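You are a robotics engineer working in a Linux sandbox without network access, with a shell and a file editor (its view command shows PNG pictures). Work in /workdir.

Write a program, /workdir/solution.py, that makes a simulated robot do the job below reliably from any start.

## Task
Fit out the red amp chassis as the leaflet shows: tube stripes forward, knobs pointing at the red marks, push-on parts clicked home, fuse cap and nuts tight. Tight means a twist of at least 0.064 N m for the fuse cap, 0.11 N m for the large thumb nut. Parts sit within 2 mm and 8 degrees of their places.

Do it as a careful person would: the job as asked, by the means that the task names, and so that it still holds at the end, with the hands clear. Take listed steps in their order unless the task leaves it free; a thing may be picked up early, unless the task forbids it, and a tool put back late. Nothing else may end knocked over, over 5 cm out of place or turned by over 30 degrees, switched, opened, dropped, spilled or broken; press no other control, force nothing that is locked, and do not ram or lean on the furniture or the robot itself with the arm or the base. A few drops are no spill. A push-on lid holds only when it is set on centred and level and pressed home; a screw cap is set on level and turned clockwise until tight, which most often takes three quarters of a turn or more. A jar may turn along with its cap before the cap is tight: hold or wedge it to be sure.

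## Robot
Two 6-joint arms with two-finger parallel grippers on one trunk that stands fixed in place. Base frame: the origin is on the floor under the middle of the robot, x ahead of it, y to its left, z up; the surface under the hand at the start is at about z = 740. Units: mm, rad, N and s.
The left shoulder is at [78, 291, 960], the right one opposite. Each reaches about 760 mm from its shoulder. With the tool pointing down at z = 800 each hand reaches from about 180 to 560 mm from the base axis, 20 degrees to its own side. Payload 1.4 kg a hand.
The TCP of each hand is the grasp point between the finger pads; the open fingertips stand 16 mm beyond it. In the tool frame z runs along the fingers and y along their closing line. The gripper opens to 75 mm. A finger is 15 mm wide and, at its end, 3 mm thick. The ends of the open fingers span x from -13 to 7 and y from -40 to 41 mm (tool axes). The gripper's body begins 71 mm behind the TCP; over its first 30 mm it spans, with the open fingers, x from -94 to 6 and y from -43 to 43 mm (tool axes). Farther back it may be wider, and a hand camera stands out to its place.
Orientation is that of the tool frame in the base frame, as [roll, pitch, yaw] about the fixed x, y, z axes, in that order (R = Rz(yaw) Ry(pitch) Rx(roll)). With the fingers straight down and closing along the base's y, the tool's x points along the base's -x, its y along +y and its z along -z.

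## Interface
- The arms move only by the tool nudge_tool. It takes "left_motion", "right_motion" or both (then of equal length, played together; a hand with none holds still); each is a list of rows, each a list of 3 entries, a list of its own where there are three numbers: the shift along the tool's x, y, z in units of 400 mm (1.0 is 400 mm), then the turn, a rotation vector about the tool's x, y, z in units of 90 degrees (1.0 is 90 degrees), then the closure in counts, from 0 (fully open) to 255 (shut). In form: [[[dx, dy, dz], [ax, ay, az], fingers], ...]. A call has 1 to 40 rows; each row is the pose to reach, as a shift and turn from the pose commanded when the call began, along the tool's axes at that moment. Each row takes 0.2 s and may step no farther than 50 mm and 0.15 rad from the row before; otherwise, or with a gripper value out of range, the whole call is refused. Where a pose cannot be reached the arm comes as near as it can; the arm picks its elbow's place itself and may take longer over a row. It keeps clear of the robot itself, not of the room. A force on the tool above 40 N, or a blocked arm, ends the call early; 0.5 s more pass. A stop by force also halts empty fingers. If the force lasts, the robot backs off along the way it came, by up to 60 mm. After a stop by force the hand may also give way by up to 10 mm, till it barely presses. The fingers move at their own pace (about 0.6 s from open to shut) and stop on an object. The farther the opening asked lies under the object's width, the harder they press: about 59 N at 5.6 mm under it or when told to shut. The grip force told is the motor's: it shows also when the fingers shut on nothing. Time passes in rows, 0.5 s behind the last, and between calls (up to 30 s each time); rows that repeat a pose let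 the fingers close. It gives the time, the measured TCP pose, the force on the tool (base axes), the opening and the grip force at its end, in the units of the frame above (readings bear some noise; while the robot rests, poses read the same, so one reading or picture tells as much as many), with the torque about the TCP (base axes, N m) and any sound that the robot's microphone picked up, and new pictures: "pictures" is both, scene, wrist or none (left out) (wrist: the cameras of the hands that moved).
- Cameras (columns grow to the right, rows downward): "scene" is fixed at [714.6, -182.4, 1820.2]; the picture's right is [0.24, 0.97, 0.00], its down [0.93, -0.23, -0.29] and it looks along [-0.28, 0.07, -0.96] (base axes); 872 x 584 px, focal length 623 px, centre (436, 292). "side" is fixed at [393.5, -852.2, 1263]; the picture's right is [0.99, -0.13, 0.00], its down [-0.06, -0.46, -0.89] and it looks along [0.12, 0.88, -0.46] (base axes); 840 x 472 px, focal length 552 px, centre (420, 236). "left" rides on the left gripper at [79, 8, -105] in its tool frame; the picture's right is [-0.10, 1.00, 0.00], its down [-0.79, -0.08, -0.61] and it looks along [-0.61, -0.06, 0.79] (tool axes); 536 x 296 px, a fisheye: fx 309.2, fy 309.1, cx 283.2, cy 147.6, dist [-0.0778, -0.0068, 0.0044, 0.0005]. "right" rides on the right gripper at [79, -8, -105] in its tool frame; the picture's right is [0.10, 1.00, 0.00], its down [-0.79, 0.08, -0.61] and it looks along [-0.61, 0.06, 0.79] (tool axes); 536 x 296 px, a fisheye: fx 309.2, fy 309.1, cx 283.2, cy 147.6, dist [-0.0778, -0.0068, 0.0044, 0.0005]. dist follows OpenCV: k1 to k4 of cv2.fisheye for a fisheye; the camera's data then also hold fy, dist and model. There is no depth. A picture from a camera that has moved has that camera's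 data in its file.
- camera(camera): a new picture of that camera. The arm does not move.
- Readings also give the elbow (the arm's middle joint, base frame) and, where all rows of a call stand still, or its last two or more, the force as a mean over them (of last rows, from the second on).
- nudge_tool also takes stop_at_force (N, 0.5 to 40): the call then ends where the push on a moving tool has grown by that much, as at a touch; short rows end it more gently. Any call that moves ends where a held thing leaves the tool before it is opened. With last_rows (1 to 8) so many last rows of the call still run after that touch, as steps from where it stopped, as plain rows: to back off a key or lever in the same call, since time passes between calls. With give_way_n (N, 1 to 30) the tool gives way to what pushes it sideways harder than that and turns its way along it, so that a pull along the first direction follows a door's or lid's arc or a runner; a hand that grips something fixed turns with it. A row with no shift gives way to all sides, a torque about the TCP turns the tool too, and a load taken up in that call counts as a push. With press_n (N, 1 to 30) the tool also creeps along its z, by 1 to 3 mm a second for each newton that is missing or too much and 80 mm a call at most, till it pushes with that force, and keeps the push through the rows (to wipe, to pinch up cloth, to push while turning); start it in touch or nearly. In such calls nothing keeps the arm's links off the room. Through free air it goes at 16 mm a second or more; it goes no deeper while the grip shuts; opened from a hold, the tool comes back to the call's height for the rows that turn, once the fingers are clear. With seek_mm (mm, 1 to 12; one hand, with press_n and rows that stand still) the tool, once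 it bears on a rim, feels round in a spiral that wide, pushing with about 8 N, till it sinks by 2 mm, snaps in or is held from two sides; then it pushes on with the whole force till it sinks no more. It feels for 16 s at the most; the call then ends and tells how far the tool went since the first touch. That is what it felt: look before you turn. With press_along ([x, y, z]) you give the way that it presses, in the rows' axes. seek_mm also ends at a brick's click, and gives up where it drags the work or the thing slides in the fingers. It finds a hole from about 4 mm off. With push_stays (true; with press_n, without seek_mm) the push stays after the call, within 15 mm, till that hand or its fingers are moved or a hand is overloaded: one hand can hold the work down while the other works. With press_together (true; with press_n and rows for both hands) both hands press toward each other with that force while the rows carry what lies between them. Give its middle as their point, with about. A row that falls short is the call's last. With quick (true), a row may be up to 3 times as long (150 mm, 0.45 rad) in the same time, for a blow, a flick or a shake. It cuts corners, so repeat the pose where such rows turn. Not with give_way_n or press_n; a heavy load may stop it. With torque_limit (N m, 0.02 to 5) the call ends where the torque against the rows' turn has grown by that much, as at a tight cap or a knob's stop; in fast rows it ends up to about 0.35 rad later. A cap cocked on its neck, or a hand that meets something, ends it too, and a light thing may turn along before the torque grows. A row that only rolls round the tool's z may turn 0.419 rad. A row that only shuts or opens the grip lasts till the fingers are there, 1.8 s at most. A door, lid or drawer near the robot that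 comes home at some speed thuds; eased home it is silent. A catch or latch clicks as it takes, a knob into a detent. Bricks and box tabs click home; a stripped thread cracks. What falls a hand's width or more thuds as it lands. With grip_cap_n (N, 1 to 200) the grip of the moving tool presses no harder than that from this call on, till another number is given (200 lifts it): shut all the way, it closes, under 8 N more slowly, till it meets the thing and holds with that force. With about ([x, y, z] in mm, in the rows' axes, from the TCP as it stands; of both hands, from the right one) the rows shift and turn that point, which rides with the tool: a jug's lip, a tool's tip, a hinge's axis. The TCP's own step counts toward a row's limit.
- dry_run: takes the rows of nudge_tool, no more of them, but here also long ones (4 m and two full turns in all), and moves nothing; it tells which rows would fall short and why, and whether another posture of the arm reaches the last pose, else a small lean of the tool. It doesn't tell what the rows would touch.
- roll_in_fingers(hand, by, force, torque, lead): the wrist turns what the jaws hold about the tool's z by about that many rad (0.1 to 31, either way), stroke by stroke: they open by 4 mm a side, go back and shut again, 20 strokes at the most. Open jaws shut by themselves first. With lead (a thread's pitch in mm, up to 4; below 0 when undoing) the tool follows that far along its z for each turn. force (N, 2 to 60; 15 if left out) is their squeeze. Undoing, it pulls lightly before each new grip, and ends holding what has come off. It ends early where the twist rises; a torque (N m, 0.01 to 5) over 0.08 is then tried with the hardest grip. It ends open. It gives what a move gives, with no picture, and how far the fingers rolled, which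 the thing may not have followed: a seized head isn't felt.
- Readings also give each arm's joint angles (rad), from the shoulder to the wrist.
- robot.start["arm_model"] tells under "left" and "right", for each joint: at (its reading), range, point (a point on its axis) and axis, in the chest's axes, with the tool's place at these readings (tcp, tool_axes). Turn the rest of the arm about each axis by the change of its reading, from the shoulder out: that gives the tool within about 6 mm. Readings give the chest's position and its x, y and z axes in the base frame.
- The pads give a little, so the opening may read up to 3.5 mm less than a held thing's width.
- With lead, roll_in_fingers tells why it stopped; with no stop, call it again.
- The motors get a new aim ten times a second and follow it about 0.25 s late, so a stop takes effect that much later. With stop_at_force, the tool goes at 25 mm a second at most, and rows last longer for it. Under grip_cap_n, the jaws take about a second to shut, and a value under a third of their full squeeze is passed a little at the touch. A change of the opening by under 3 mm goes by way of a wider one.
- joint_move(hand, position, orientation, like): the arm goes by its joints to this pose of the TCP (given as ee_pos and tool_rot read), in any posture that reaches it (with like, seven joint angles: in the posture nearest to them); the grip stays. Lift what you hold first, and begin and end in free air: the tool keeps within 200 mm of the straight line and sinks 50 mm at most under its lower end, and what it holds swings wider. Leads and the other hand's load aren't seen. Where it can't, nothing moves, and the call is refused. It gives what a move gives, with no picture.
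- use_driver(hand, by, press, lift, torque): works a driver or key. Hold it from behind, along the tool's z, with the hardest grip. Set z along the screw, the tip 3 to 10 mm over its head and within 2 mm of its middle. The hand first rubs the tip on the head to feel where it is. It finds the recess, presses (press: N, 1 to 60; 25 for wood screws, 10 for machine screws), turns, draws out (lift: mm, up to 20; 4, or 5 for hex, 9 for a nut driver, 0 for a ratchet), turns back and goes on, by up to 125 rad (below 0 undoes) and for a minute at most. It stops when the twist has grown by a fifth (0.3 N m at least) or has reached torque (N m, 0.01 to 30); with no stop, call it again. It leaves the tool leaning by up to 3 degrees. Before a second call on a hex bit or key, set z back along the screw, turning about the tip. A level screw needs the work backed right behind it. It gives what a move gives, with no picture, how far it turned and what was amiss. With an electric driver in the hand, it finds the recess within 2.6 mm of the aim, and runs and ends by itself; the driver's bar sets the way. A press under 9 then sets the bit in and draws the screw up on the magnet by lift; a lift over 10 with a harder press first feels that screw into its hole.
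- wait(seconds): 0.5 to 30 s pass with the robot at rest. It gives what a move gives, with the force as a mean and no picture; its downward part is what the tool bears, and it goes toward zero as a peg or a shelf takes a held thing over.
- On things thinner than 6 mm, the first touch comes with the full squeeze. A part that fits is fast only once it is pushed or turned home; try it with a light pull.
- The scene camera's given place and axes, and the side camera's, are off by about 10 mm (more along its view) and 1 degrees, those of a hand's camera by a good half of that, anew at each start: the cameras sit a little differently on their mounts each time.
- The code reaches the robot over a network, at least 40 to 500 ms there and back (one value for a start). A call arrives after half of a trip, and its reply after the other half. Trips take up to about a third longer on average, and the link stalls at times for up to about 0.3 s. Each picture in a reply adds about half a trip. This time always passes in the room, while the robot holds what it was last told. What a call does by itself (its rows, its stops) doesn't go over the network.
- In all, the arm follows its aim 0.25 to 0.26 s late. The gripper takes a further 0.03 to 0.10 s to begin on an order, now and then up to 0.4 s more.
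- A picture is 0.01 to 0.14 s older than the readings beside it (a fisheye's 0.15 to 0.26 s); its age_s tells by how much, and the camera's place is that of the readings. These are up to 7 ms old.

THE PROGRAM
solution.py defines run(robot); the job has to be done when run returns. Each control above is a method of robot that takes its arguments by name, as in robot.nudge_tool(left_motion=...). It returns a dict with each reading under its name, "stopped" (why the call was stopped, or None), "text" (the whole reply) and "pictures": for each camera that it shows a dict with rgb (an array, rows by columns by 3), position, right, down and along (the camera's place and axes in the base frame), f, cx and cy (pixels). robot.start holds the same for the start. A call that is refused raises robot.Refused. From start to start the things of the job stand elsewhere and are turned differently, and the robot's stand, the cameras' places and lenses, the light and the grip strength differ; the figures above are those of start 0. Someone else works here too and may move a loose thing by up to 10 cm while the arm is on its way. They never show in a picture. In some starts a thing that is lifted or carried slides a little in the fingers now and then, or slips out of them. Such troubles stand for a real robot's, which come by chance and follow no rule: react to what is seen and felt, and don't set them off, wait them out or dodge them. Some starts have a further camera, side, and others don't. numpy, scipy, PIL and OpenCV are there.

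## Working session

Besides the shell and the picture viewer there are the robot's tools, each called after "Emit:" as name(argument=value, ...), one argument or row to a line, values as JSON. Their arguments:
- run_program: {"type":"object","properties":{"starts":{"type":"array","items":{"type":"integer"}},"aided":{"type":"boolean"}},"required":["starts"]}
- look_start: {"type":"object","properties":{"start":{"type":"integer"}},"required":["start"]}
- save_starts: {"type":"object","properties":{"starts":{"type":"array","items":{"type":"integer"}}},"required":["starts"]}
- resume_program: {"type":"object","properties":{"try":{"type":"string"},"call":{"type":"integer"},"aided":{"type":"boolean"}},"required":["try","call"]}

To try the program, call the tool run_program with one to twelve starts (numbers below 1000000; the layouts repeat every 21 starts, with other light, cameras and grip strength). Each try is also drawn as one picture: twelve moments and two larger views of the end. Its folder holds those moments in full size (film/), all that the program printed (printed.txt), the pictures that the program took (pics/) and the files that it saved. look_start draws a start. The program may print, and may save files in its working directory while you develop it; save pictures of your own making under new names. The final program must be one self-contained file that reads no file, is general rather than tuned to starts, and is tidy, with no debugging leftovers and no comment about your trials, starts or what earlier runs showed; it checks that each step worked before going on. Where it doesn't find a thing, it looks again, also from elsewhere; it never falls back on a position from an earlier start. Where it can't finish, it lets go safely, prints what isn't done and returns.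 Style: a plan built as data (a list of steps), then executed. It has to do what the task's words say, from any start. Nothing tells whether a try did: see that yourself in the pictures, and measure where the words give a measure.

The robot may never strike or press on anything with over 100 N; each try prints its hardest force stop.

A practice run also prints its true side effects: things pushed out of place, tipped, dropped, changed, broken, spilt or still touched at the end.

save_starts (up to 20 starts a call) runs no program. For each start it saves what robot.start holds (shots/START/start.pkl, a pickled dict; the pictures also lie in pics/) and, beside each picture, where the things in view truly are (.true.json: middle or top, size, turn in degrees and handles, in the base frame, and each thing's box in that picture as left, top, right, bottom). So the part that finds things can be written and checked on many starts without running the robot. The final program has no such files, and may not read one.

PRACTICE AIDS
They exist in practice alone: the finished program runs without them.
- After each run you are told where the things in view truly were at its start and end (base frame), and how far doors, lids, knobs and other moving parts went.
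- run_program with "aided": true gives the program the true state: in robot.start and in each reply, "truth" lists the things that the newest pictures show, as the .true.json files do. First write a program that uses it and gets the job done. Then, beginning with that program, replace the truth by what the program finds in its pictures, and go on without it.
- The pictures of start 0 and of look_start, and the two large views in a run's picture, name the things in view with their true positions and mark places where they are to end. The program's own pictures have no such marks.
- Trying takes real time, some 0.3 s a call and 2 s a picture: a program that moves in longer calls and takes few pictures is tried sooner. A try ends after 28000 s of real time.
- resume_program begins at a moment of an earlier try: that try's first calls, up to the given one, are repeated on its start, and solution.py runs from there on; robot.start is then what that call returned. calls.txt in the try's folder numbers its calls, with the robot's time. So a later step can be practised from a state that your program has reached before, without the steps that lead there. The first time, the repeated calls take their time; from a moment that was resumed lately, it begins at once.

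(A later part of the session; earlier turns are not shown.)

```bash
cd /workdir && awk '/==== step 11/,/==== step 12/' runs/028_start323/trace.txt | grep -v "  pic\|near " | cut -c1-220 | head -50; cat src/p6*
```

```text
 521 1078s ==== step 11 pilot jewel
 526 1088s     refined find jewel[ 126.4 -165.9  749.4] t0 y-28 | true-est [-0.4 -0.1 -0.4] t0 y-137
 526 1088s inspected jewel[ 126.  -166.   749.5] t0 y-16 -> jewel[ 126.4 -165.9  749.4] t0 y-28 | true-est [-0.4 -0.1 -0.4] t0 y-137 score 25
 526 1088s plan pick right cost 44.6 final False width 20 FETCH grasp at [-3.8 -6.9 22.3] pick pitch 37
 529 1096s    settled pick 0.3deg [-0.4 -0.1  0.7]
 530 1096s     refined fit jewel[ 125.3 -166.2  750.1] t0 y-30 | true-est [ 0.7  0.2 -1.1] t0 y-137
 531 1099s    slid pick [-5.1  1.1 -7.1]
 534 1106s    settled pick 1.6deg [-6.3 -0.  -5.8]
 535 1108s    shut 45 N open 0.0
 537 1111s    slid let_go [11.1 -1.1 12.7]
 537 1111s ## pilot jewel: it did not come up in the fingers
 544 1121s     refined find jewel[ 132.3 -231.7  748.9] t158 y106 | true-est [3.7 4.7 0.1] t90 y-82
 544 1121s inspected jewel[ 125.3 -166.2  750.1] t0 y-30 -> jewel[ 132.3 -231.7  748.9] t158 y106 | true-est [3.7 4.7 0.1] t90 y-82 score 13
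 544 1121s plan pick right cost 24.0 final False width 17 tool pitch 23 to [-156.8 -414.4  756.1] t137 grasp at [ 1.7 -3.  -2.1] pick pitch 42
 547 1130s    settled pick 0.2deg [-0.6 -0.1  1. ]
 548 1130s     refined fit jewel[ 131.2 -228.9  748.6] t158 y105 | true-est [4.8 1.9 0.4] t90 y-82
 549 1133s    slid pick [-0.8  0.9 -0.8]
 552 1141s    settled pick 0.2deg [0.9 0.3 0.4]
 553 1142s    shut 15 N open 15.1
 554 1143s plan carry right cost 20.6 final False width 17 tool pitch 23 to [-156.8 -414.4  756.1] t137
 556 1153s    settled hover 0.4deg [0.1 0.3 0.5]
 557 1153s    held jewel[-160.6 -420.1  773.6] t137 y-120 | true-est [-2.4 -1.9  7.4] t111 y-11 open 15.0
 558 1156s    settled set_down 0.1deg [-0.2  0.3  0.4]
 559 1158s    slid set_down [0.1 0.  0.8]
 560 1159s    slid set_down [0.2 0.1 1.1]
 561 1160s    slid set_down [ 0.4  0.2 -2.1]
 564 1164s    slid let_go [0.2 0.2 0.7]
 568 1171s     refined find jewel[-160.4 -423.3  750. ] t137 y-14 | true-est [ 0.4  1.3 -1. ] t138 y3
 568 1171s inspected jewel[-160.1 -419.7  749.1] t137 y-120 -> jewel[-160.4 -423.3  750. ] t137 y-14 | true-est [ 0.4  1.3 -1. ] t138 y3 score 13
 568 1171s plan pick right cost 21.4 final False width 17 tool pitch 7 to [-156.8 -414.4  756.1] t137 grasp at [-4.9  0.  -0.7] pick pitch 7
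 571 1179s    settled pick 0.3deg [-0.1 -0.3  0.4]
 572 1179s     refined fit jewel[-160.7 -423.4  749.9] t136 y-14 | true-est [ 0.7  1.4 -0.9] t138 y3
 573 1181s    slid pick [-1.   0.   0.5]
 574 1184s    settled pick 0.3deg [-0.7  0.1  0.2]
 575 1186s    shut 15 N open 16.0
 576 1187s plan carry right cost 20.6 final False width 17 tool pitch 7 to [-156.8 -414.4  756.1] t137
 578 1196s    settled hover 0.2deg [-0.4  0.4  0.9]
 579 1196s    held jewel[-159.9 -419.6  773.2] t137 y-120 | true-est [-1.1  0.6 -1.2] t137 y-104 open 16.2
 581 1201s    settled set_down 0.2deg [0.  0.2 0.9]
 582 1203s    slid set_down [-0.1  0.3  0.1]
 583 1204s    slid set_down [ 0.1  0.5 -0.4]
 584 1205s    slid set_down [ 0.3  0.6 -4.6]
 587 1209s    slid let_go [-0.5  0.2 -0.1]
 591 1216s     refined find jewel[-160.4 -420.2  749.8] t138 y-111 | true-est [-0.6  1.2 -0.8] t137 y-104
 591 1216s inspected jewel[-160.1 -420.5  749.1] t137 y-120 -> jewel[-160.4 -420.2  749.8] t138 y-111 | true-est [-0.6  1.2 -0.8] t137 y-104 score 13
 591 1216s plan pick right cost 12.9 final False width 17 tool pitch 51 to [-166.2 -423.6  742.6] t49 grasp at [-12.3   0.    6.9] pick pitch 38
 594 1226s    settled pick 0.2deg [-0.2  0.3  0.3]
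 595 1226s     refined fit jewel[-161.  -420.3  749.8] t137 y-112 | true-est [-0.   1.3 -0.8] t137 y-104
 596 1228s    slid pick [-0.2  0.   0.5]
 597 1231s    settled pick 0.3deg [-0.2  0.3  0.2]
# ---------------------------------------------------------------- grasps, regrasps and paths

SPINS = np.arange(24) * 15 * DEG
ROLLED = (np.arange(24)[:, None] + np.arange(24)) % 24
NEVER = 1e3
REGRASP_COST, TOO_HARD = 6, 50
FINGER_ROOM, TIGHT_ROOM = 11, 6


def on_pad(points):
    """How far inside a finger's face points of the tool's frame lie."""
    return np.array([cv2.pointPolygonTest(PAD, (float(x), float(z)), True) for x, _, z in points])


def squared(kind, held):
    """How a part lies in the hand once the pads have turned its axis into their plane and pushed it to the middle."""
    axis = held[:3, Z]
    pivot = held[:3, 3] + axis * np.clip(((0, 0, 8) - held[:3, 3]) @ axis, 0, kind.height)
    if abs(axis[Y]) > .75:
        return shift(y=-carry(held, [kind.middle])[0, Y]) @ held
    swing = np.cross(axis, unit(axis * (1, 0, 1)))
    return shift(y=-pivot[Y]) @ about(shift(*pivot), twist(np.r_[unit(swing) * np.arcsin(length(swing)), 0, 0, 0])) @ held


class Grasps:
    """The ways to hold a kind of part: poses[spin, hold] is the tool in the part's frame."""

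    def __init__(self, kind):
        holds, costs, widths, pitches = [], [], [], []
        for grip in kind.grips:
            band, width, spins = grip.band, grip.width, grip.spins
            levels = np.arange(0, kind.height + .1, 1.)
            in_band = (levels >= band[0]) & (levels <= band[1])
            wider = (np.interp(levels, kind.levels, kind.radii) > width / 2 + .4) & ~in_band
            heights = {max(band[1] - 12, np.mean(band)), min(band[0] + 12, np.mean(band))}
            slants = [slant * DEG for slant in range(-180, 181, 10) if grip.slants[0] <= abs(slant) <= grip.slants[1]]
            for pitch, height, depth, aside in grid(slants, sorted(heights), kind.depths, kind.asides):
                corner = 4 * np.sin(2 * pitch) * (depth > 9 and kind.height < 22)
                hold = pointing((aside, 0, height), 0, pitch) @ shift(1.5 + max(8 - depth, 0) / 4 - corner, 0, -depth)
                axis = carry(inverse(hold), np.outer(levels, (0, 0, 1)) + (aside, 0, 0))
                inside = on_pad(axis)
                touch = (inside[in_band] > 1.5).sum()
                wanted = min(band[1] - band[0], 22)
                if touch < min(6, wanted) or (inside[wider] > -2.5).any() or axis[:, Z].min() < kind.radius - 64:
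                    continue
                cost = 2 * max(1 - touch / wanted, 0) + (max(depth - 4, 0) / 8) ** 2 + abs(aside) / 50
                holds.append(hold), widths.append(width), pitches.append(pitch)
                costs.append([cost if spins is None or round(spin / DEG) in spins else NEVER for spin in SPINS])
        self.poses = turn(Z, SPINS)[:, None] @ np.array(holds)
        self.cost, self.widths, self.pitches = np.transpose(costs), np.array(widths), np.array(pitches)


@dataclass(eq=False)
class Goal:
    """Where a part is to go, from how high it must be lowered, and whether it is to be screwed on there."""
    pose: np.ndarray
    lift: float = 25
    screwed: bool = False

    def rate(self, costs, poses):
        """From the costs of the hand's poses at each spin, those of arriving with them."""
        pitch = np.arccos(np.clip(-poses[..., Z, Z], -1, 1)) / DEG
        strokes = np.cumprod([np.roll(costs, k, 0) < costs.min(0) + 2.5 for k in range(1, 13)], 0).sum(0)
        turning = np.where(strokes > 2, 30 / np.maximum(strokes, 1), NEVER) * self.screwed
        slanting = 1.5 * (pitch / 45) ** 2 + (np.maximum(pitch - 42, 0) / 6) ** 2 + NEVER * (pitch > 57)
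        return costs + np.maximum(costs - 3, 0) + turning + slanting


@dataclass(eq=False)
class Move:
    """A grasp and where it takes the part: to its goal, or to a rest at which to take a new grip."""
    cost: float
    arm: Arm
    grasp: np.ndarray
    width: float
    target: np.ndarray
    final: bool
    room: float = FINGER_ROOM


class Planner:
    def __init__(self, world, arms):
        self.world, self.arms = world, arms
        self.grasps, self.rng = {}, np.random.default_rng(0)

    def grasps_of(self, kind):
        if kind not in self.grasps:
            self.grasps[kind] = Grasps(kind)
        return self.grasps[kind]

    def pose_costs(self, arm, poses, width, part, lift=25, room=FINGER_ROOM):
        """How awkward each tool pose is, for the joints and for the room round the hand. Lying parts may be nudged."""
        world, balls, q = self.world, hand_balls(width, width + room), arm.solve(poses)
        slack = np.minimum(arm.leeway(q), arm.leeway(arm.solve(shift(z=lift) @ poses)))
        costs = np.where((slack > .015) & (poses[:, Z, Z] < -.25), 3 * np.maximum(1 - slack / .2, 0) ** 2 + 6 * np.maximum(1 - slack / .08, 0), NEVER)
        lying = [other for other in world.parts if other is not part and not upright(other.pose)]
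        firm, upper = world.solids([world.floor, part, *lying]), balls[:, Z] < -30
        checks = [(Solids([world.floor]), balls, 2.5, 12), (firm, balls[upper], 10, 12), (firm, balls[~upper], 7, 12), (firm, WRIST_MOTOR, 10, 12)]
        for solids, balls, wanted, hardness in checks + [(Solids([other]), balls, 4, 1.5) for other in lying]:
            left = np.flatnonzero(costs < NEVER)
            gap = solids.clearance(arm.wrist_at(q[left]) if balls is WRIST_MOTOR else poses[left], balls, wanted)
            costs[left] += np.where(gap > -7, 5 * (1 - np.maximum(gap, 0) / wanted) ** 2 - hardness * np.minimum(gap, 0), NEVER)
        return costs

    def rest_costs(self, arm, part, rest, lift=25, spins=slice(None)):
        """The cost of every grasp of a part at a pose."""
        grasps = self.grasps_of(part.shape)
        costs = np.full(grasps.cost.shape, NEVER)
        for width in set(grasps.widths):
            chosen = np.zeros(costs.shape, bool)
            chosen[spins] = grasps.widths == width
            costs[chosen] = self.pose_costs(arm, rest @ grasps.poses[chosen], width, part, lift)
        return costs

    def free_spot(self, arms, part):
        """An open, level place within easy reach of these arms."""
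        if part.shape is GUARD:
            return put_down(GUARD, shift(*GUARD.holders[0][0]))
        places = grid(np.arange(-190, 120, 15), np.arange(-465, 466, 15), [BOARD + 6])
        edge = np.abs((np.abs(places[:, :2] - (-50, 0)) - (160, 360)).max(1))
        solids = self.world.solids([self.world.floor, part])
        room = np.minimum(solids.distance(places), solids.distance(places + (0, 0, 60)))
        strain = np.max([np.abs(length(places[:, :2] - arm.root()[:2, 3]) - 350) for arm in arms], 0)
        need = part.shape.height / 2 + 20
        merit = np.minimum(room, 90) - strain / 5 - 3 * np.maximum(need - edge, 0) - (NEVER if part.shape is FUSE else 25) * ~on_board(places)
        place = places[np.argmax(merit - 15 * self.world.failed(places, 40))]
        return shift(*place[:2], floor_under(place))

    def stand(self, arms, part):
        """Where to stand a part upright; a big tube, which easily falls, in a free ring."""
        if part.shape in (POWER, RECTIFIER) and all(arm.side < 0 for arm in arms):
            solids = self.world.solids([self.world.floor, self.world.board, part])
            rings = np.c_[BIG_RINGS, [BOARD] * len(BIG_RINGS)]
            rooms = np.minimum(*(solids.distance(rings + (0, 0, up)) for up in (10, 60))) * (self.world.failed(rings, 10) < 2)
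            if rooms.max() > 28:
                return shift(*rings[np.argmax(np.minimum(rooms, 60) - rings[:, X] / 5 - NEVER * (rooms <= 28))])
        return self.free_spot(arms, part)

    def rests(self, arms, part):
        """The poses in which a part may be put down, each with its extra cost."""
        kind, spots = part.shape, (self.stand(arms, part), self.free_spot(arms, part))
        tilts = kind.tilts if 180 in kind.tilts else kind.tilts[:2]
        return [(put_down(kind, spots[tilt > 0] @ turn(Z, angle) @ turn(Y, tilt * DEG) @ shift(*-kind.middle)), min(tilt, 2))
                for tilt in tilts for angle in (SPINS[::2] if tilt % 180 else [0])]

    def choices(self, arms, part, goal, regrasps):
        """Where the part may be taken next: the poses, what the rest of the way costs, and per arm the cost of each grasp there."""
        grasps, turns = self.grasps_of(part.shape), ROLLED[:1] if part.shape.keyed else ROLLED
        tables = np.array([goal.rate(self.rest_costs(arm, part, goal.pose, goal.lift), grasps.poses)[turns] for arm in arms])
        targets, onward = goal.pose @ turn(Z, SPINS[:len(turns)]), np.zeros(len(turns))
        if regrasps:
            rests = self.rests(arms, part)
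            targets = np.concatenate([targets] + [put_down(part.shape, rest @ turn(Z, SPINS)) for rest, _ in rests])
            tables = np.concatenate([tables] + [[self.rest_costs(arm, part, rest, spins=slice(None, None, 1 if abs(rest[Z, Z]) > .99 else 12))[ROLLED]
                                                 for arm in arms] for rest, _ in rests], 1)
            extras = np.add.outer([REGRASP_COST + extra for _, extra in rests], NEVER * (SPINS > 0) * (part.shape is GUARD)).ravel()
            onward = np.r_[onward, np.full(len(extras), NEVER)]
            for _ in range(regrasps):
                holding = (tables + onward[:, None, None]).min(1, keepdims=True) + grasps.cost
                onward[len(turns):] = extras + (tables[:, len(turns):] + holding).min((0, 2, 3))
        return targets, onward, tables, len(turns)

    def effort(self, part):
        """How hard it is to take a part and to stand it up."""
        costs = min((self.rest_costs(arm, part, part.pose) + self.grasps_of(part.shape).cost).min() for arm in self.arms)
        return min(costs, 20) + 3 * (not upright(part.pose)) + 10 * part.shape.least / part.score

    def plan_pick(self, part, goal):
        """The grasp that begins the cheapest way to the goal."""
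        grasps, moves = self.grasps_of(part.shape), []
        here = {arm: self.rest_costs(arm, part, part.pose) + grasps.cost + part.shunned(grasps.poses) for arm in self.arms}
        able = [arm for arm in self.arms if here[arm].min() < TOO_HARD]
        for arms, regrasps in [([arm], regrasps) for regrasps in (0, 3) for arm in able] + [(self.arms, 3)] * bool(able):
            if regrasps and min(move.cost for move in moves) < min(here[arm].min() for arm in arms) + REGRASP_COST * len(arms) ** 2 + 4:
                continue
            targets, onward, tables, finals = self.choices(arms, part, goal, regrasps)
            costs = tables + onward[:, None, None] + np.array([here[arm] for arm in arms])[:, None]
            arm, way, spin, hold = np.unravel_index(costs.argmin(), costs.shape)
            moves.append(Move(costs.min(), arms[arm], grasps.poses[spin, hold], grasps.widths[hold], targets[way], way < finals))
        best = min(moves, key=lambda move: move.cost, default=None)
        easiest = min(costs.min() for costs in here.values())
        if easiest > REGRASP_COST and part.shape is not GUARD:
            fetch = self.plan_fetch(min(self.arms, key=lambda arm: length(arm.root()[:3, 3] - part.middle)), part)
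            fetch.cost += REGRASP_COST
            best = fetch if fetch.cost < min(easiest, TOO_HARD) else best
        if not best or best.cost >= NEVER:
            raise Blocked(f"no way to take the {part.shape.name}")
        return best

    def rough_grasps(self, arm, part, settings):
        """The grasps, widths and costs for rows of yaw, pitch, roll (in degrees), height on the part and depth."""
        kind, (yaw, pitch, roll, height, depth) = part.shape, settings.T
        axes = inverse(part.pose) @ pointing(part.pose[:3, 3], yaw * DEG, pitch * DEG) @ turn(X, roll * DEG)
        grasps, skew = shift(z=height) @ axes @ shift(z=-depth), np.abs(np.arcsin(np.clip(axes[:, Z, Y], -1, 1)))
        costs, widths = np.full(len(grasps), NEVER), np.zeros(len(grasps))
        usable = ((skew < 32 * DEG) | (kind.height < 30)) & (arm.leeway(arm.solve(part.pose @ grasps)) > .015)
        x, y, z = np.moveaxis(np.float32(carry(inverse(grasps[usable]), kind.hull)), -1, 0)
        between = np.abs(y) * ((x < 7) & (z < 17) & (x > -8 + .7 * (z - 16)))
        widths[usable] = 2 * np.ceil(between.max(1))
        bulge = widths[usable] - 2 * (between * ((np.abs(x + 1) < 8) & (np.abs(z - depth[usable, None]) < 8))).max(1)
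        costs[usable] = np.minimum(bulge, 8) + NEVER * (z.min(1) < -60)
        costs += 6 * np.sin(2 * skew) ** 2 + ((depth - 5) / 3.5) ** 2 + np.abs(height - kind.height / 2) / 15 + part.shunned(grasps)
        for width in set(widths[costs < NEVER]):
            chosen = (widths == width) & (costs < NEVER)
            costs[chosen] += self.pose_costs(arm, part.pose @ grasps[chosen], width, part, 15, TIGHT_ROOM)
        return grasps, widths, costs

    def plan_fetch(self, arm, part):
        """A rough grasp, perhaps askew and with little room, to get a part out of a corner."""
        kind, rng = part.shape, np.random.default_rng(0)
        bands = np.array([grip.band for grip in kind.grips])
        low, high = (19, kind.height - 12) if kind.height > 50 else (bands.min() + 2, bands.max() - 2)
        limits = np.array([(-360, -55, -60, low, 5), (360, 60, 60, high, 13)])
        settings = rng.uniform(*limits, (12000, 5))
        for scatter in (1, .7, .4, 0):
            grasps, widths, costs = self.rough_grasps(arm, part, settings)
            order = np.argsort(costs)[:25]
            nearby = settings[order] + scatter * rng.normal(size=(40, 25, 5)) * (9, 5, 5, kind.height / 15, 1.5)
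            settings = np.vstack([settings[order], np.clip(nearby.reshape(-1, 5), *limits)])
        return Move(costs.min(), arm, grasps[order[0]], widths[order[0]], None, False, TIGHT_ROOM)

    def plan_carry(self, arm, goal, straight=True):
        """Where best to take the held part; unless straight, not yet to its goal."""
        part, grasp, rng = arm.part, inverse(arm.held), np.random.default_rng(0)
        swings = turn(Z, rng.uniform(-np.pi, np.pi, 900) * (part.shape is not GUARD))
        if part.shape.extent < 35:
            swings = swings @ twist(rng.normal(size=(900, 6)) * (.6, .6, 0, 0, 0, 0))
        attitude = framed(arm.taken[:3, :3], (0, 0, 0)) @ shift(*-part.shape.middle)
        targets = put_down(part.shape, self.free_spot([arm], part) @ swings @ attitude)
        costs = self.pose_costs(arm, targets @ grasp, arm.width, part, room=TIGHT_ROOM) + TOO_HARD - 15 * targets[:, Z, Z]
        best = Move(costs.min(), arm, grasp, arm.width, targets[costs.argmin()], False)
        for arms, regrasps in ([arm], 0), ([arm], 3), (self.arms, 3):
            if best.cost > REGRASP_COST * len(arms) ** 2 + 3:
                targets, onward, _, finals = self.choices(arms, part, goal, regrasps)
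                poses = targets @ grasp
                costs = goal.rate(self.pose_costs(arm, poses[:finals], arm.width, part, goal.lift), poses[:finals]) + NEVER * (not straight)
                costs = np.r_[costs, self.pose_costs(arm, poses[finals:], arm.width, part, room=TIGHT_ROOM) + onward[finals:]]
                if costs.min() < best.cost:
                    best = Move(costs.min(), arm, grasp, arm.width, targets[costs.argmin()], costs.argmin() < finals)
        if best.cost >= NEVER:
            raise Blocked(f"nowhere to put the {part.shape.name}")
        return best

    def stroke(self, arm, target):
        """Between which angles the held part can be turned at its target."""
        angles = np.arange(-40, 41) * 5 * DEG
        costs = self.pose_costs(arm, target @ turn(Z, angles) @ inverse(arm.held), arm.width, arm.part, 8)
        free = costs < costs[37:41].min() + 2.5
        first, last = angles[40 + np.cumprod(free[41:]).sum()], angles[40 - max(np.cumprod(free[39::-1]).sum(), 4)]
        first = min(first, max(last + 170 * DEG, 0))
        return first, max(last, first - 170 * DEG)

    def margins(self, arm, path, wanted=20):
        """The share of the wanted clearance that each point of a path has to spare; near its ends less is wanted."""
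        gaps = arm.room(path, arm.balls(), wanted + 1)
        way = np.r_[0, np.cumsum(length(np.diff(arm.pose_at(path)[:, :3, 3], axis=0)))]
        needed = np.minimum(wanted, np.minimum(gaps[0] + way / 8, gaps[-1] + (way[-1] - way) / 8) - 1)
        return (gaps - needed) / np.maximum(needed, 5)

    def route(self, arm, goal):
        """A clear path of joint angles from where the arm is."""
        def raised(q, height):
            pose = arm.pose_at(q)
            lifts = shift(z=np.linspace(0, max(height - pose[Z, 3], 0), 4)[1:])
            lowest = np.minimum(np.maximum(LOWEST + .08, [-9, -9, STRAIGHT_ELBOW + .3, -9, -9, -9]), q)
            return list(np.clip(arm.solve(lifts @ pose), lowest, np.maximum(HIGHEST - .08, q)))

        def rated(corners):
            way = np.r_[0, np.cumsum(np.abs(np.diff(corners, axis=0)) @ (45, 45, 35, 25, 20, 12) + 1e-6)]
            path = resampled(corners, way, np.linspace(0, way[-1], int(way[-1]) + 3))
            margins = self.margins(arm, path)
            return margins.min(), margins.argmin(), path

        options = [[arm.aim, goal]]
        options += [[arm.aim, *raised(arm.aim, height), *raised(goal, height)[::-1], goal]
                    for height in (830, 880, 930, 980, 1030, 1080)]
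        options += [[arm.aim, *raised(arm.aim, height), np.array([arm.aim[0], .1, 1.5, 1.2, 0, arm.aim[5]]),
                     np.array([goal[0], .1, 1.5, 1.2, 0, goal[5]]), *raised(goal, height)[::-1], goal] for height in (0, 900, 1000)]
        best = -np.inf, 0, None
        for corners in options:
            if best[0] < 0:
                best = max(best, rated(corners), key=lambda entry: entry[0])
        for bend in self.rng.normal(size=(150, 6)) * (.06, .08, .1, .12, .12, .12):
            margin, worst, path = best
            if margin > -.15:
                break
            bent = path + np.outer(np.interp(range(len(path)), (0, worst, len(path) - 1), (0, 1, 0)), bend)
            if (arm.leeway(bent) >= np.minimum(arm.leeway(path), .03)).all():
                best = max(best, rated(bent), key=lambda entry: entry[0])
        if best[0] < -.6:
            raise Blocked("no clear way for the arm")
        return best[2]

    def standoff(self, arm, pose, opening):
        """The best pose from which to come to a grasp in a straight line, or to which to leave it."""
        ways = unit(np.array([(0, 0, up) - (1 - up) * pose[:3, Z] for up in (.5, 1, 0)] + [-pose[:3, Z] * (1, 1, .3)]))
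        distances = np.arange(10, 101, 10)
        poses = shift(*(ways[:, None] * distances[:, None]).reshape(-1, 3).T) @ pose
        gaps = self.world.solids().clearance(poses, hand_balls(opening, opening), 16).reshape(len(ways), -1)
        strain = 100 * np.maximum(.03 - arm.leeway(arm.solve(poses)), 0).reshape(gaps.shape)
        merit = np.minimum.accumulate(np.minimum(gaps, 6) - strain, 1) + gaps / 2 - distances / 40 - NEVER * (distances < 40)
        return poses[merit.argmax()]

    def widest(self, arm, part, width):
        """How far the fingers may open to let go of a part."""
        openings = np.minimum(width + np.array([7, 9, 11, 13, 16, 19, 22]), OPEN)
        poses = shift(z=np.array([0, 10, 20])) @ arm.pose()
        gaps = [self.world.solids([part, self.world.floor]).clearance(poses, hand_balls(opening, opening), 12).min() for opening in openings]
        return openings[np.minimum((openings - width) / 2 - 1.5, np.array(gaps) + max(3 - gaps[0], 0)).argmax()]
```

```bash
cd /workdir && awk '/==== step 15/,/END/' runs/028_start318/trace.txt | grep -v "  pic\|near \|slid \|settled" | cut -c1-190 | head -120
```

```text
 928 1972s ==== step 15 second thumb nut
 933 1990s     refined find thumb nut[-162.8 -144.5  755.2] t0 y-21 | true-est [-0.2 -0.5 -1.2] t0 y-142
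 933 1990s inspected thumb nut[-163.5 -145.5  754.5] t0 y-10 -> thumb nut[-162.8 -144.5  755.2] t0 y-21 | true-est [-0.2 -0.5 -1.2] t0 y-142 score 45
 933 1990s plan pick right cost 8.1 final True width 20 tool pitch 20 to [ -15.  -119.4  925.5] t0 grasp at [ 0.8 -3.  19.1] pick pitch 20
 938 2000s     refined fit thumb nut[-163.1 -144.3  755.1] t0 y-22 | true-est [ 0.1 -0.7 -1.1] t0 y-142
 943 2010s    shut 45 N open 18.9
 944 2011s plan carry right cost 6.0 final True width 20 tool pitch 20 to [ -15.  -119.4  925.5] t0
 945 2012s    !! hover/go/follow [] stopped in row 3 (right hand): the held thing left the tool; the commanded pose is now the measured one 
 945 2012s ## second thumb nut: stopped in row 3 (right hand): the held thing left the tool; the commanded pose is now the measured one
 965 2056s sorted; missing [] dish[  96.5 -416.5  770.2] t0 y-179 143; thumb nut[-168.9 -156.6  754.5] t0 y3 56
 970 2084s     refined find thumb nut[-169.6 -156.2  753. ] t0 y16 | true-est [ 0.6 -0.8  1. ] t180 y29
 970 2084s inspected thumb nut[-168.9 -156.6  754.5] t0 y3 -> thumb nut[-169.6 -156.2  753. ] t0 y16 | true-est [ 0.6 -0.8  1. ] t180 y29 score 45
 970 2084s plan pick right cost 12.6 final True width 20 tool pitch 10 to [ -15.1 -119.6  925.5] t0 grasp at [-1.6 -1.6 19.3] pick pitch 10
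 974 2091s     refined fit thumb nut[-169.2 -157.1  752.5] t0 y17 | true-est [0.2 0.1 1.5] t180 y29
 979 2101s    shut 45 N open 18.6
 980 2102s plan carry right cost 7.3 final True width 20 tool pitch 10 to [ -15.1 -119.6  925.5] t0
 984 2110s    held thumb nut[ -16.1 -119.5  952.3] t0 y29 | true-est [1.1 0.5 2.7] t179 y41 open 18.6
 990 2119s    height dip 1.23 xy [ 0.6 -1. ] aim [0.  0.  0.5]
 990 2119s    height screw 1.23 xy [ 0.6 -1. ] aim [0.  0.  0.5]
 991 2124s    press 3 origin  z 944.0 lag -0.1 T 0.100 open 18.6 grip 41 rows 19
 992 2125s    height screw -0.05 xy [0.3 0.1] aim [-0.  -0.   1.2]
 993 2126s ## second thumb nut: it slides past its thread
 994 2127s plan carry right cost 7.3 final True width 20 tool pitch 10 to [ -15.  -119.6  925.5] t0
 998 2139s    held thumb nut[ -14.9 -120.   952.2] t0 y29 | true-est [0.9 1.  2.8] t179 y42 open 18.5
1003 2145s    height dip 5.22 xy [1.5 0.8] aim [0.  0.  0.5]
1003 2145s    height screw 5.22 xy [1.5 0.8] aim [0.  0.  0.5]
1004 2150s    press 3 origin  z 943.9 lag -0.1 T 0.040 open 18.5 grip 40 rows 19
1005 2151s    height screw 1.63 xy [0.4 0.2] aim [ 0.  -0.   5.2]
1006 2152s    height screw 12.67 xy [0.9 0.5] aim [ 0.  -0.  15.2]
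1009 2164s    press 3 origin  z 943.8 lag -0.1 T 0.060 open 18.5 grip 40 rows 23
1010 2165s    height screw -0.71 xy [-1.4 -0.7] aim [-0.  -0.   1.6]
1011 2167s ## second thumb nut: it slides past its thread
1012 2168s plan carry right cost 14.9 final False width 20 tool pitch 10 to [ -85. -465.  740.] t0
1015 2177s    held thumb nut[ -86.  -465.1  769.1] t0 y0 | true-est [-0.   1.1  1.9] t180 y14 open 18.1
1028 2197s     refined find thumb nut[ -84.2 -463.6  746. ] t180 y158
1028 2197s inspected thumb nut[ -86.  -465.3  745.5] t0 y0 -> thumb nut[ -84.2 -463.6  746. ] t180 y158 score 45
1028 2197s plan pick right cost 11.7 final False width 20 FETCH grasp at [ 0.  -0.1 -7. ] pick pitch 1
1032 2207s     refined fit thumb nut[ -84.6 -463.3  745.7] t180 y158
1036 2216s    shut 15 N open 18.1
1037 2217s plan carry right cost 61.5 final False width 20 tool pitch 41 to [ -86.6 -461.9  754.9] t140
1041 2229s    held thumb nut[ -83.8 -465.6  776.5] t139 y-62 | true-est [-1.2  3.6 -1.5] t141 y-79 open 18.1
1053 2247s     refined find thumb nut[ -81.7 -468.6  744.7] t0 y12
1053 2247s inspected thumb nut[ -83.5 -468.1  750.7] t140 y-62 -> thumb nut[ -81.7 -468.6  744.7] t0 y12 score 38
1053 2247s plan pick right cost 10.5 final True width 20 tool pitch 10 to [ -15.  -119.5  925.5] t0 grasp at [-1.1 -1.9 19.3] pick pitch 10
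1057 2259s     refined fit thumb nut[ -82.9 -470.2  743.7] t0 y12
1062 2269s    shut 45 N open 17.7
1063 2270s plan carry right cost 7.2 final True width 20 tool pitch 10 to [ -15.  -119.5  925.5] t0
1067 2280s    held thumb nut[ -15.8 -120.6  952. ] t0 y14 | true-est [0.8 0.6 3. ] t180 y-84 open 17.7
1074 2291s    height dip -0.86 xy [ 0.  -0.4] aim [0.  0.  0.5]
1074 2291s    height screw -0.86 xy [ 0.  -0.4] aim [0.  0.  0.5]
1075 2296s    press 3 origin  z 943.6 lag -0.3 T 0.040 open 17.7 grip 42 rows 19
1076 2297s    height screw -1.38 xy [-0.6  0.8] aim [ 0.  -0.  -0.9]
1077 2298s ## second thumb nut: it slides past its thread
1078 2299s plan carry right cost 7.1 final True width 20 tool pitch 10 to [ -15.  -119.5  925.5] t0
1081 2307s    held thumb nut[ -15.5 -119.9  949.2] t0 y14 | true-est [1.5 0.9 0.8] t179 y-84 open 17.9
1088 2319s    height dip 6.50 xy [1.3 0.3] aim [0.  0.  0.5]
1089 2321s    height dip 6.57 xy [-0.3  1.8] aim [-0.8  0.7 -0.5]
1090 2324s    height dip 2.33 xy [ 0.3 -1.2] aim [ 0.1 -1.5 -0.5]
1090 2324s    height screw 2.33 xy [0.2 0.3] aim [ 0.   0.  -0.5]
1091 2328s    press 3 origin  z 945.2 lag -0.2 T 0.030 open 17.9 grip 40 rows 19
1092 2329s    height screw 1.22 xy [0.1 1.7] aim [-0.  -0.   2.3]
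1093 2330s ## second thumb nut: it slides past its thread
1094 2331s plan carry right cost 14.9 final False width 20 tool pitch 10 to [ -85. -465.  740.] t0
1098 2343s    held thumb nut[ -85.1 -464.8  770.3] t0 y0 | true-est [ 0.1  2.8 -0.3] t179 y-98 open 17.9
1110 2363s     refined find thumb nut[ -84.7 -464.2  744.6] t0 y-28
1110 2363s inspected thumb nut[ -85.8 -465.   745.5] t0 y0 -> thumb nut[ -84.7 -464.2  744.6] t0 y-28 score 38
1110 2363s plan pick right cost 10.8 final True width 20 tool pitch 10 to [ -15.  -119.5  925.5] t0 grasp at [-0.6  2.1 19.3] pick pitch 10
1114 2369s     refined fit thumb nut[ -84.2 -464.1  743.6] t0 y-28
1119 2380s    shut 45 N open 18.8
1120 2381s plan carry right cost 6.5 final True width 20 tool pitch 10 to [ -15.  -119.5  925.5] t0
1125 2396s    held thumb nut[ -14.8 -119.2  951.2] t0 y149 | true-est [ 0.8 -1.8  3.8] t179 y80 open 18.8
1136 2415s    height dip 3.17 xy [1.1 0.7] aim [0.  0.  0.5]
1136 2415s    height screw 3.17 xy [1.1 0.7] aim [0.  0.  0.5]
1137 2419s    press 3 origin  z 944.0 lag 0.1 T 0.070 open 18.8 grip 42 rows 19
1138 2420s    height screw 0.35 xy [ 1.  -1.1] aim [ 0.  -0.   3.2]
1139 2422s ## second thumb nut: it slides past its thread
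1140 2423s plan carry right cost 6.5 final True width 20 tool pitch 10 to [ -15.  -119.4  925.5] t0
1143 2431s    held thumb nut[ -16.2 -120.6  950. ] t0 y149 | true-est [ 0.2 -1.4  3. ] t180 y80 open 18.8
1150 2443s    height dip 3.88 xy [-0.1  0.2] aim [0.  0.  0.5]
1150 2443s    height screw 3.88 xy [-0.1  0.2] aim [0.  0.  0.5]
1151 2447s    press 3 origin  z 944.4 lag -0.2 T 0.040 open 18.8 grip 41 rows 19
1152 2448s    height screw 1.32 xy [ 0.6 -1.4] aim [-0.  -0.   3.9]
1153 2450s ## second thumb nut: it slides past its thread
1154 2451s plan carry right cost 14.9 final False width 20 tool pitch 10 to [ -85. -465.  740.] t0
1158 2461s    held thumb nut[ -85.1 -465.1  770.8] t0 y0 | true-est [-0.9  2.1  2.2] t179 y-69 open 18.8
1169 2477s     refined find thumb nut[ -85.1 -461.5  747.4] t35 y105 | true-est [-0.9 -0.5 -2.4] t180 y-68
1169 2477s inspected thumb nut[ -85.8 -464.7  745.5] t0 y0 -> thumb nut[ -85.1 -461.5  747.4] t35 y105 | true-est [-0.9 -0.5 -2.4] t180 y-68 score 38
1169 2477s plan pick right cost 12.3 final True width 20 tool pitch 10 to [ -15.  -119.4  925.5] t0 grasp at [ 2.2 -0.  19.3] pick pitch 45
1173 2487s     refined fit thumb nut[ -85.6 -460.4  747.4] t34 y103 | true-est [-0.4 -1.6 -2.4] t180 y-68
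1178 2498s    shut 15 N open 17.8
1179 2499s plan carry right cost 9.0 final True width 20 tool pitch 10 to [ -15.  -119.4  925.5] t0
1182 2510s    held thumb nut[ -15.  -120.4  949.2] t0 y-106 | true-est [ 1.   2.4 -3.2] t148 y95 open 17.8
1183 2511s    shut 45 N open 17.4
1190 2523s    height dip 7.59 xy [0.8 0.2] aim [0.  0.  0.5]
1191 2525s    height dip 8.09 xy [-0.   1.6] aim [-0.8  0.7  0.6]
1192 2527s    height dip 7.93 xy [ 0.6 -0.3] aim [ 0.1 -1.5  0.8]
1193 2530s    height dip 7.84 xy [0.1 1.6] aim [1.1 1.4 0.9]
1194 2532s    height dip 7.84 xy [-0.1  0.5] aim [-2.1 -0.4  0.9]
1195 2534s    height dip 9.27 xy [5.4 1.3] aim [ 2.  -1.3  0.8]
1196 2536s    height dip 7.95 xy [0.1 1.9] aim [-0.7  2.5  0.9]
1197 2538s    height dip 7.96 xy [0.5 0.3] aim [-0.3  0.4  0.9]
1197 2538s    height screw 7.96 xy [ 0.8 -0.2] aim [0.  0.  0.9]
1198 2543s    press 3 origin  z 952.4 lag 0.1 T 0.080 open 17.4 grip 43 rows 20
1199 2544s    height screw 8.60 xy [ 0.9 -1.2] aim [-0. -0.  8.]
1200 2545s    height screw 15.51 xy [-0.8 -2.3] aim [-0. -0. 18.]
1203 2558s    press 3 origin  z 952.7 lag -0.1 T 0.040 open 17.4 grip 43 rows 25
1204 2559s    height screw 8.63 xy [ 0.1 -2.4] aim [-0.  -0.   8.6]
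1205 2561s    height screw 15.89 xy [-0.9 -3. ] aim [-0.  -0.  18.6]
1208 2573s    press 3 origin  z 952.6 lag 0.1 T 0.040 open 17.4 grip 43 rows 25
1209 2574s    height screw 8.28 xy [ 1.2 -2.3] aim [-0.  -0.   8.6]
1210 2576s    height screw 16.34 xy [-0.1 -3.5] aim [-0.  -0.  18.6]
1213 2589s    press 3 origin  z 952.9 lag 0.3 T 0.040 open 17.4 grip 43 rows 25
1214 2590s    height screw 9.65 xy [ 4.  -2.9] aim [-0.  -0.   8.3]
1215 2591s    height screw 17.81 xy [ 1.5 -4.5] aim [-0.  -0.  18.3]
1218 2604s    press 3 origin  z 952.4 lag 0.4 T 0.060 open 17.4 grip 43 rows 25
1219 2605s    height screw 8.54 xy [3.4 0.2] aim [-0.  -0.   9.6]
1220 2606s    height screw 18.42 xy [-0.2 -2.1] aim [-0.  -0.  19.6]
1223 2619s    press 3 origin  z 952.6 lag -0.1 T 0.070 open 17.4 grip 43 rows 25
1224 2620s    height screw 8.32 xy [1.7 1.7] aim [-0.  -0.   8.5]
1225 2622s    height screw 14.96 xy [-1.8 -1.3] aim [-0.  -0.  18.5]
```

```bash
cd /workdir && cat src/p4*; awk '$1>=531 && $1<=540' runs/028_start302/moves.txt | cut -c1-220
```

```text
# ---------------------------------------------------------------- the world and its free room

PAD = np.array([(6, 16), (-7, 16), (-38, -28), (-75, -47), (-94, -53), (-94, -71), (6, -71)], np.float32)
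CAMERA = {hand: framed([[-.0975 * side, -.787, -.6092], [.9952, -.0771 * side, -.0597 * side], [0, -.6121, .7908]],
                       (79.2, 7.74 * side, -105.2)) for hand, side in SIDE.items()}
BENCH, TILE = [(-256, 256), (-544, 544)], 32
WRIST_MOTOR = np.array([(-50, 0, 73.8, 36)])


def finger_thickness(z):
    return np.interp(z, (-49.4, -11, 16), (23.5, 7.7, 2.9))


def hand_balls(inner, outer):
    """Balls (x, y, z, radius) round a hand whose fingers move between two openings; the radii hold a margin."""
    rim = []
    for start, end in zip(PAD, np.roll(PAD, -1, 0)):
        step = 6 if min(start[1], end[1]) > -30 else 13
        rim += list(np.linspace(start, end, int(length(end - start) / step) + 1, endpoint=False))
    rim += [(6, 10), (6, 4), (6, -8), (-5, 0), (-15, -15), (-10, -32), (-25, -45), (-50, -55)]
    balls = [(x, side * y, z, .6 + (16 - z) / 30) for x, z in rim for side in (1, -1)
             for y in (inner / 2, outer / 2 + finger_thickness(z))]
    balls += [(x, y, -86, 20) for x in np.linspace(-80, -8, 4) for y in np.linspace(-30, 30, 3)]
    balls += [(x, 0, -114, 12) for x in (10, 30, 50)]
    return np.array(balls + [(83, 0, -108, 25), (-44, 0, -120, 36), (-44, 0, -175, 48)])


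def part_balls(kind, held):
    """Balls that fill a part held at a pose in the tool's frame."""
    balls = []
    for x, y, z, half_x, half_y, radius, half_z in kind.solids:
        size = min(half_x + radius, half_y + radius, max(half_z, 4))
        spans = [max(half - size, 0) for half in (half_x + radius, half_y + radius, half_z)]
        steps = [np.linspace(-span, span, int(np.ceil(span / max(size, 6))) + 1) for span in spans]
        balls += [(*centre, size) for centre in carry(held, grid(*steps) + (x, y, z))]
    return np.array(balls)


class Solids:
    """The solids of some bodies, to measure distances to."""

    def __init__(self, bodies):
        tables = [np.reshape(body.shape.solids, (-1, 7)) for body in bodies]
        self.frames = np.concatenate([shift(*-table[:, :3].T) @ inverse(body.pose)
                                      for body, table in zip(bodies, tables)]).astype(np.float32)
        self.sizes = np.concatenate(tables)[:, 3:].astype(np.float32)

    def gaps(self, points, which):
        """The distances of points (n x 3, or such a set for each) from some of the solids."""
        frames, (half_x, half_y, radius, half_z) = self.frames[which], self.sizes[which].T[..., None]
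        x, y, z = np.moveaxis(np.abs(frames[:, :3, :3] @ np.swapaxes(np.float32(points), -1, -2) + frames[:, :3, 3:]), 1, 0)
        x, y, z = x - half_x, y - half_y, z - half_z
        flat = np.sqrt(np.maximum(x, 0) ** 2 + np.maximum(y, 0) ** 2) + np.minimum(np.maximum(x, y), 0) - radius
        return np.sqrt(np.maximum(flat, 0) ** 2 + np.maximum(z, 0) ** 2) + np.minimum(np.maximum(flat, z), 0)

    def distance(self, points):
        return self.gaps(points, slice(None)).min(0)

    def block(self, points, eye):
        """Which points have a solid between them and the eye."""
        starts = carry(self.frames, points + 3 * unit(eye - points))
        ways = carry(self.frames, [eye]) - starts + 1e-6
        halves = np.c_[self.sizes[:, :2] + self.sizes[:, 2:3], self.sizes[:, 3]][:, None] - .7
        enter = np.maximum(((-starts - np.sign(ways) * halves) / ways).max(-1), 0)
        leave = np.minimum(((-starts + np.sign(ways) * halves) / ways).min(-1), 1)
        solid, point = np.nonzero(enter < leave)
        start, way = starts[solid, point, :2], ways[solid, point, :2]
        nearest = np.clip(-(start * way).sum(-1) / (way * way).sum(-1), enter[solid, point], leave[solid, point])
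        radius = self.sizes[solid, 2]
        blocked = np.zeros(len(points), bool)
        blocked[point[(radius == 0) | (length(start + nearest[:, None] * way) < radius - .7)]] = True
        return blocked

    def clearance(self, poses, balls, enough=25):
        """For each pose, the least gap between the balls and the solids, up to enough."""
        least = np.full(len(poses), enough, np.float32)
        cells = np.unique(np.floor(balls[:, :3] / 45), axis=0, return_inverse=True)[1].ravel()
        groups = sorted((np.float32(balls[cells == cell]) for cell in range(cells.max() + 1)), key=len)
        for batch in np.array_split(np.arange(len(poses)), len(poses) // 600 + 1):
            for group in groups:
                batch = batch[least[batch] > -10]
                if not len(batch):
                    break
                middle, frames = group[:, :3].mean(0), np.float32(poses[batch])
                extent = (length(group[:, :3] - middle) + group[:, 3]).max()
                centres = carry(frames, [middle])[:, 0]
                hub = centres.mean(0)
                about_here = np.flatnonzero(self.gaps([hub], slice(None))[:, 0] < length(centres - hub).max() + extent + enough)
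                solid, pose = np.nonzero(self.gaps(centres, about_here) < extent + least[batch])
                gaps = self.gaps(np.float32(carry(frames, group[:, :3]))[pose], about_here[solid]) - group[:, 3]
                np.minimum.at(least, batch[pose], gaps.min(1))
        return least


@dataclass(eq=False)
class Part(Body):
    score: float = 0
    fitted: object = None                           # the step of the plan that it fulfils
    latched: bool = False
    missed: list = field(default_factory=list)      # the poses of the tool at which a grasp failed
    odds: np.ndarray = None                         # for each variant of its pose, as logarithms; the first is the best

    def __post_init__(self):
        self.odds = np.zeros(len(self.shape.variants))
        self.odds[0] = 3 * (self.shape.hole and self.pose[Z, Z] > .99)

    @property
    def chances(self):
        chances = np.exp(self.odds - self.odds.max())
        return chances / chances.sum()

    def within(self, degrees):
        """The chance that its stripe or its closed end is this near to where it is thought to be."""
        return self.chances[self.shape.variants[:, X, X] > np.cos(degrees * DEG)].sum()

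    @property
    def known(self):
        return self.within(22) > .85

    def weigh(self, evidence):
        """Add to the odds and take on the best variant."""
        self.odds = self.odds + evidence
        best = sum(gaussian_filter(self.chances, width, mode="wrap") for width in (.8, 12)).argmax()
        self.pose, self.odds = self.pose @ self.shape.variants[best], np.roll(self.odds, -best)

    def doubt(self, degrees):
        """Allow for its having rolled a little."""
        chances = gaussian_filter(self.chances, degrees / 3, mode="wrap") if self.shape.stripe else self.chances
        self.odds = np.log(chances + .01 / len(chances))

    def succeed(self, former):
        """Take over what was known of the same part, unless it has moved."""
        poses = self.pose @ self.shape.variants
        nearest = poses[(poses[:, :3, :3] * former.pose[:3, :3]).sum((1, 2)).argmax()]
        apart = length(self.middle - former.middle)
        self.score = np.clip(former.score, self.score, self.score * (1 + 2 * np.exp(-apart / 12)))
        if apart < 12 and nearest[:3, Z] @ former.pose[:3, Z] > .9:
            self.pose, self.odds, self.missed = nearest, former.odds, former.missed

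    @property
    def middle(self):
        return carry(self.pose, [self.shape.middle])[0]

    def shunned(self, grasps):
        """An extra cost for grasps like those that failed."""
        poses = self.pose @ grasps
        return sum(8 * np.exp(-length((poses - pose)[..., :3, :] @ (30, 30, 30, 1)) / 15) for pose in self.missed)


class World:
    """What is known of the bench."""

    def __init__(self):
        self.base = np.eye(4)
        self.board = Body(board_shape(), np.eye(4), spread(1e-3, 1e-2))
        self.chassis = Body(chassis_shape(), np.eye(4), spread((1e-3, 1e-3, 5), (30, 30, 1e-2)))
        trunk = [box(-80, 166, -432, 432, 800, 863)] + [post(*place[:2], 62, 860, 1200) for place in SHOULDER.values()]
        self.trunk = Body(Fixture(np.zeros((0, 13)), trunk), np.eye(4), np.eye(6))
        floor = [box(-210, 110, -360, 360, TABLE - 20, BOARD), box(TABLE_EDGE, 500, -800, 800, TABLE - 40, TABLE)]
        self.floor = Body(Fixture(np.zeros((0, 13)), floor), np.eye(4), np.eye(6))
        self.easel = Body(easel_shape(), shift(230), None)
        self.others = [Body(self.easel.shape, shift(150, y), None) for y in (-130, 130)]
        self.parts, self.failures = [], []
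        self.clicks, self.shaken = 0, []     # clicks less pops heard; the clicked-in parts by their nearness to the last pop

    def failed(self, places, reach):
        """How often something has gone wrong near each place."""
        return sum(length(np.subtract(places, place)[..., :2]) < reach for place in self.failures)

    def over_deck(self, points):
        x, y, z = (inverse(self.chassis.pose) @ shift(*np.transpose(points)))[..., :3, 3].T
        return (abs(x) < 97) & (abs(y) < 178) & (z >= DECK)

    def tiles(self, centre=None, radius=np.inf):
        """The middles of the squares of the bench, or of those round a place, which may be on the chassis."""
        tiles = grid(*(np.arange(low, high, TILE) + TILE / 2 for low, high in BENCH), [0])
        if centre is not None:
            tiles = tiles[length(tiles[:, :2] - centre[:2]) < radius + TILE / 2]
            if self.over_deck(centre):
                tiles[:, Z] = centre[Z]
                tiles = tiles[self.over_deck(tiles)]
        return on_floor(tiles)

    def solids(self, but=()):
        bodies = [self.floor, self.board, self.chassis, self.trunk, *self.others, *self.parts]
        return Solids([body for body in bodies if body not in but])

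    def loosen(self, points=None):
        """Take the clicked-in part that is nearest to some points to have come loose; without points, the next nearest."""
        if points is not None:
            self.shaken = sorted((part for part in self.parts if part.latched), key=lambda part: Solids([part]).distance(points).min())
        if self.shaken:
            part = self.shaken.pop(0)
            part.latched, part.fitted = False, None

    def hidden(self, points, eye, body):
        """Which points of a body have something else between them and the eye."""
        unseen = [self.trunk, *self.others] + [body] * isinstance(body, Part)
        return self.solids(but=unseen).block(points, eye)


def on_board(points, margin=0):
    return (np.abs(points[..., X] + 50) < 160 - margin) & (np.abs(points[..., Y]) < 360 - margin)


def floor_under(points):
    """The height of the board; beside it and on its very edge, of the table; high up over its middle, of the deck."""
    high = (points[..., Z] > DECK - 25) & (np.abs(points[..., :2]) < (120, 220)).all(-1)
    return np.where(high, DECK, np.where(on_board(points, 3), BOARD, TABLE))


def on_floor(points):
    return np.concatenate([points[..., :2], floor_under(points)[..., None]], -1)


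def upright(pose):
    return pose[..., Z, Z] > np.cos(4 * DEG)


def in_holder(kind, poses):
    places, reach, _ = kind.holders
    return upright(poses) & (length(poses[..., None, :2, 3] - places).min(-1) < reach)


def put_down(kind, poses):
    """The poses, raised or lowered till the part touches the board, the table or its holder."""
    hull = carry(poses, kind.hull)
    heights = hull[..., Z].copy()
    hull[..., Z] = heights.min(-1, keepdims=True)
    return shift(z=(floor_under(hull) - heights).max(-1) + kind.holders[2] * in_holder(kind, poses)) @ poses


def tilt_of(pose):
    return np.arccos(np.clip(pose[..., Z, Z], -1, 1))


def levelled(kind, pose):
    """A round part that lies nearly as it would on a flat floor, and has one under it, is taken to lie just so."""
    off = kind.tilts[:2][-1] * DEG - tilt_of(pose)
    if kind.block or abs(off) > 7 * DEG:
        return pose
    swing = twist(np.r_[off * unit(np.cross((0, 0, 1), pose[:3, Z])), 0, 0, 0])
    flat = put_down(kind, about(shift(*carry(pose, [kind.middle])[0]), swing) @ pose)
    belly = carry(flat, kind.hull[length(kind.hull[:, :2]) > .8 * kind.radius])
    return flat if np.ptp(floor_under(belly)) == 0 else pose
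531 1015 r pick/go/follow rows13 pos[664.2, -185.2, 845.5] F[-3.8, -1.4, 0.5] T[-0.01, 0.03, 0.05] open26.8 grip0  
532 1018 r pick/settle/shake rows9 pos[664.0, -183.8, 845.0] F[9.6, 0.9, 1.0] T[-0.04, 0.06, 0.02] open26.8 grip0  
534 1020 r pick/slide/follow rows8 pos[689.1, -171.4, 778.3] F[-6.2, 0.0, 0.7] T[-0.01, 0.0, 0.0] open26.8 grip0  
535 1023 r pick/settle/shake rows9 pos[691.3, -172.4, 776.7] F[0.7, 0.2, 0.7] T[0.0, 0.04, 0.03] open26.8 grip0  
536 1025 r pick/settle/shake rows9 pos[691.3, -172.0, 777.2] F[5.9, 1.3, 0.0] T[0.0, 0.11, 0.0] open26.8 grip0  
537 1027 r pick/settle/shake rows9 pos[690.1, -170.9, 776.4] F[4.0, -1.0, 1.6] T[0.01, 0.12, -0.03] open26.8 grip0  
538 1028 r fit/pick/shut rows3 pos[689.3, -168.0, 779.2] F[9.1, 0.7, 1.0] T[0.03, 0.22, -0.01] open0.0 grip38  
539 1030 r let_go/open_to/press rows1 pos[689.1, -172.0, 777.2] F[4.9, -0.8, 2.0] T[-0.02, 0.18, 0.02] open31.0 grip1  
540 1032 r let_go/slide/follow rows8 pos[635.8, -194.0, 823.7] F[5.7, 1.8, -1.0] T[0.03, -0.03, -0.01] open31.0 grip0  
```

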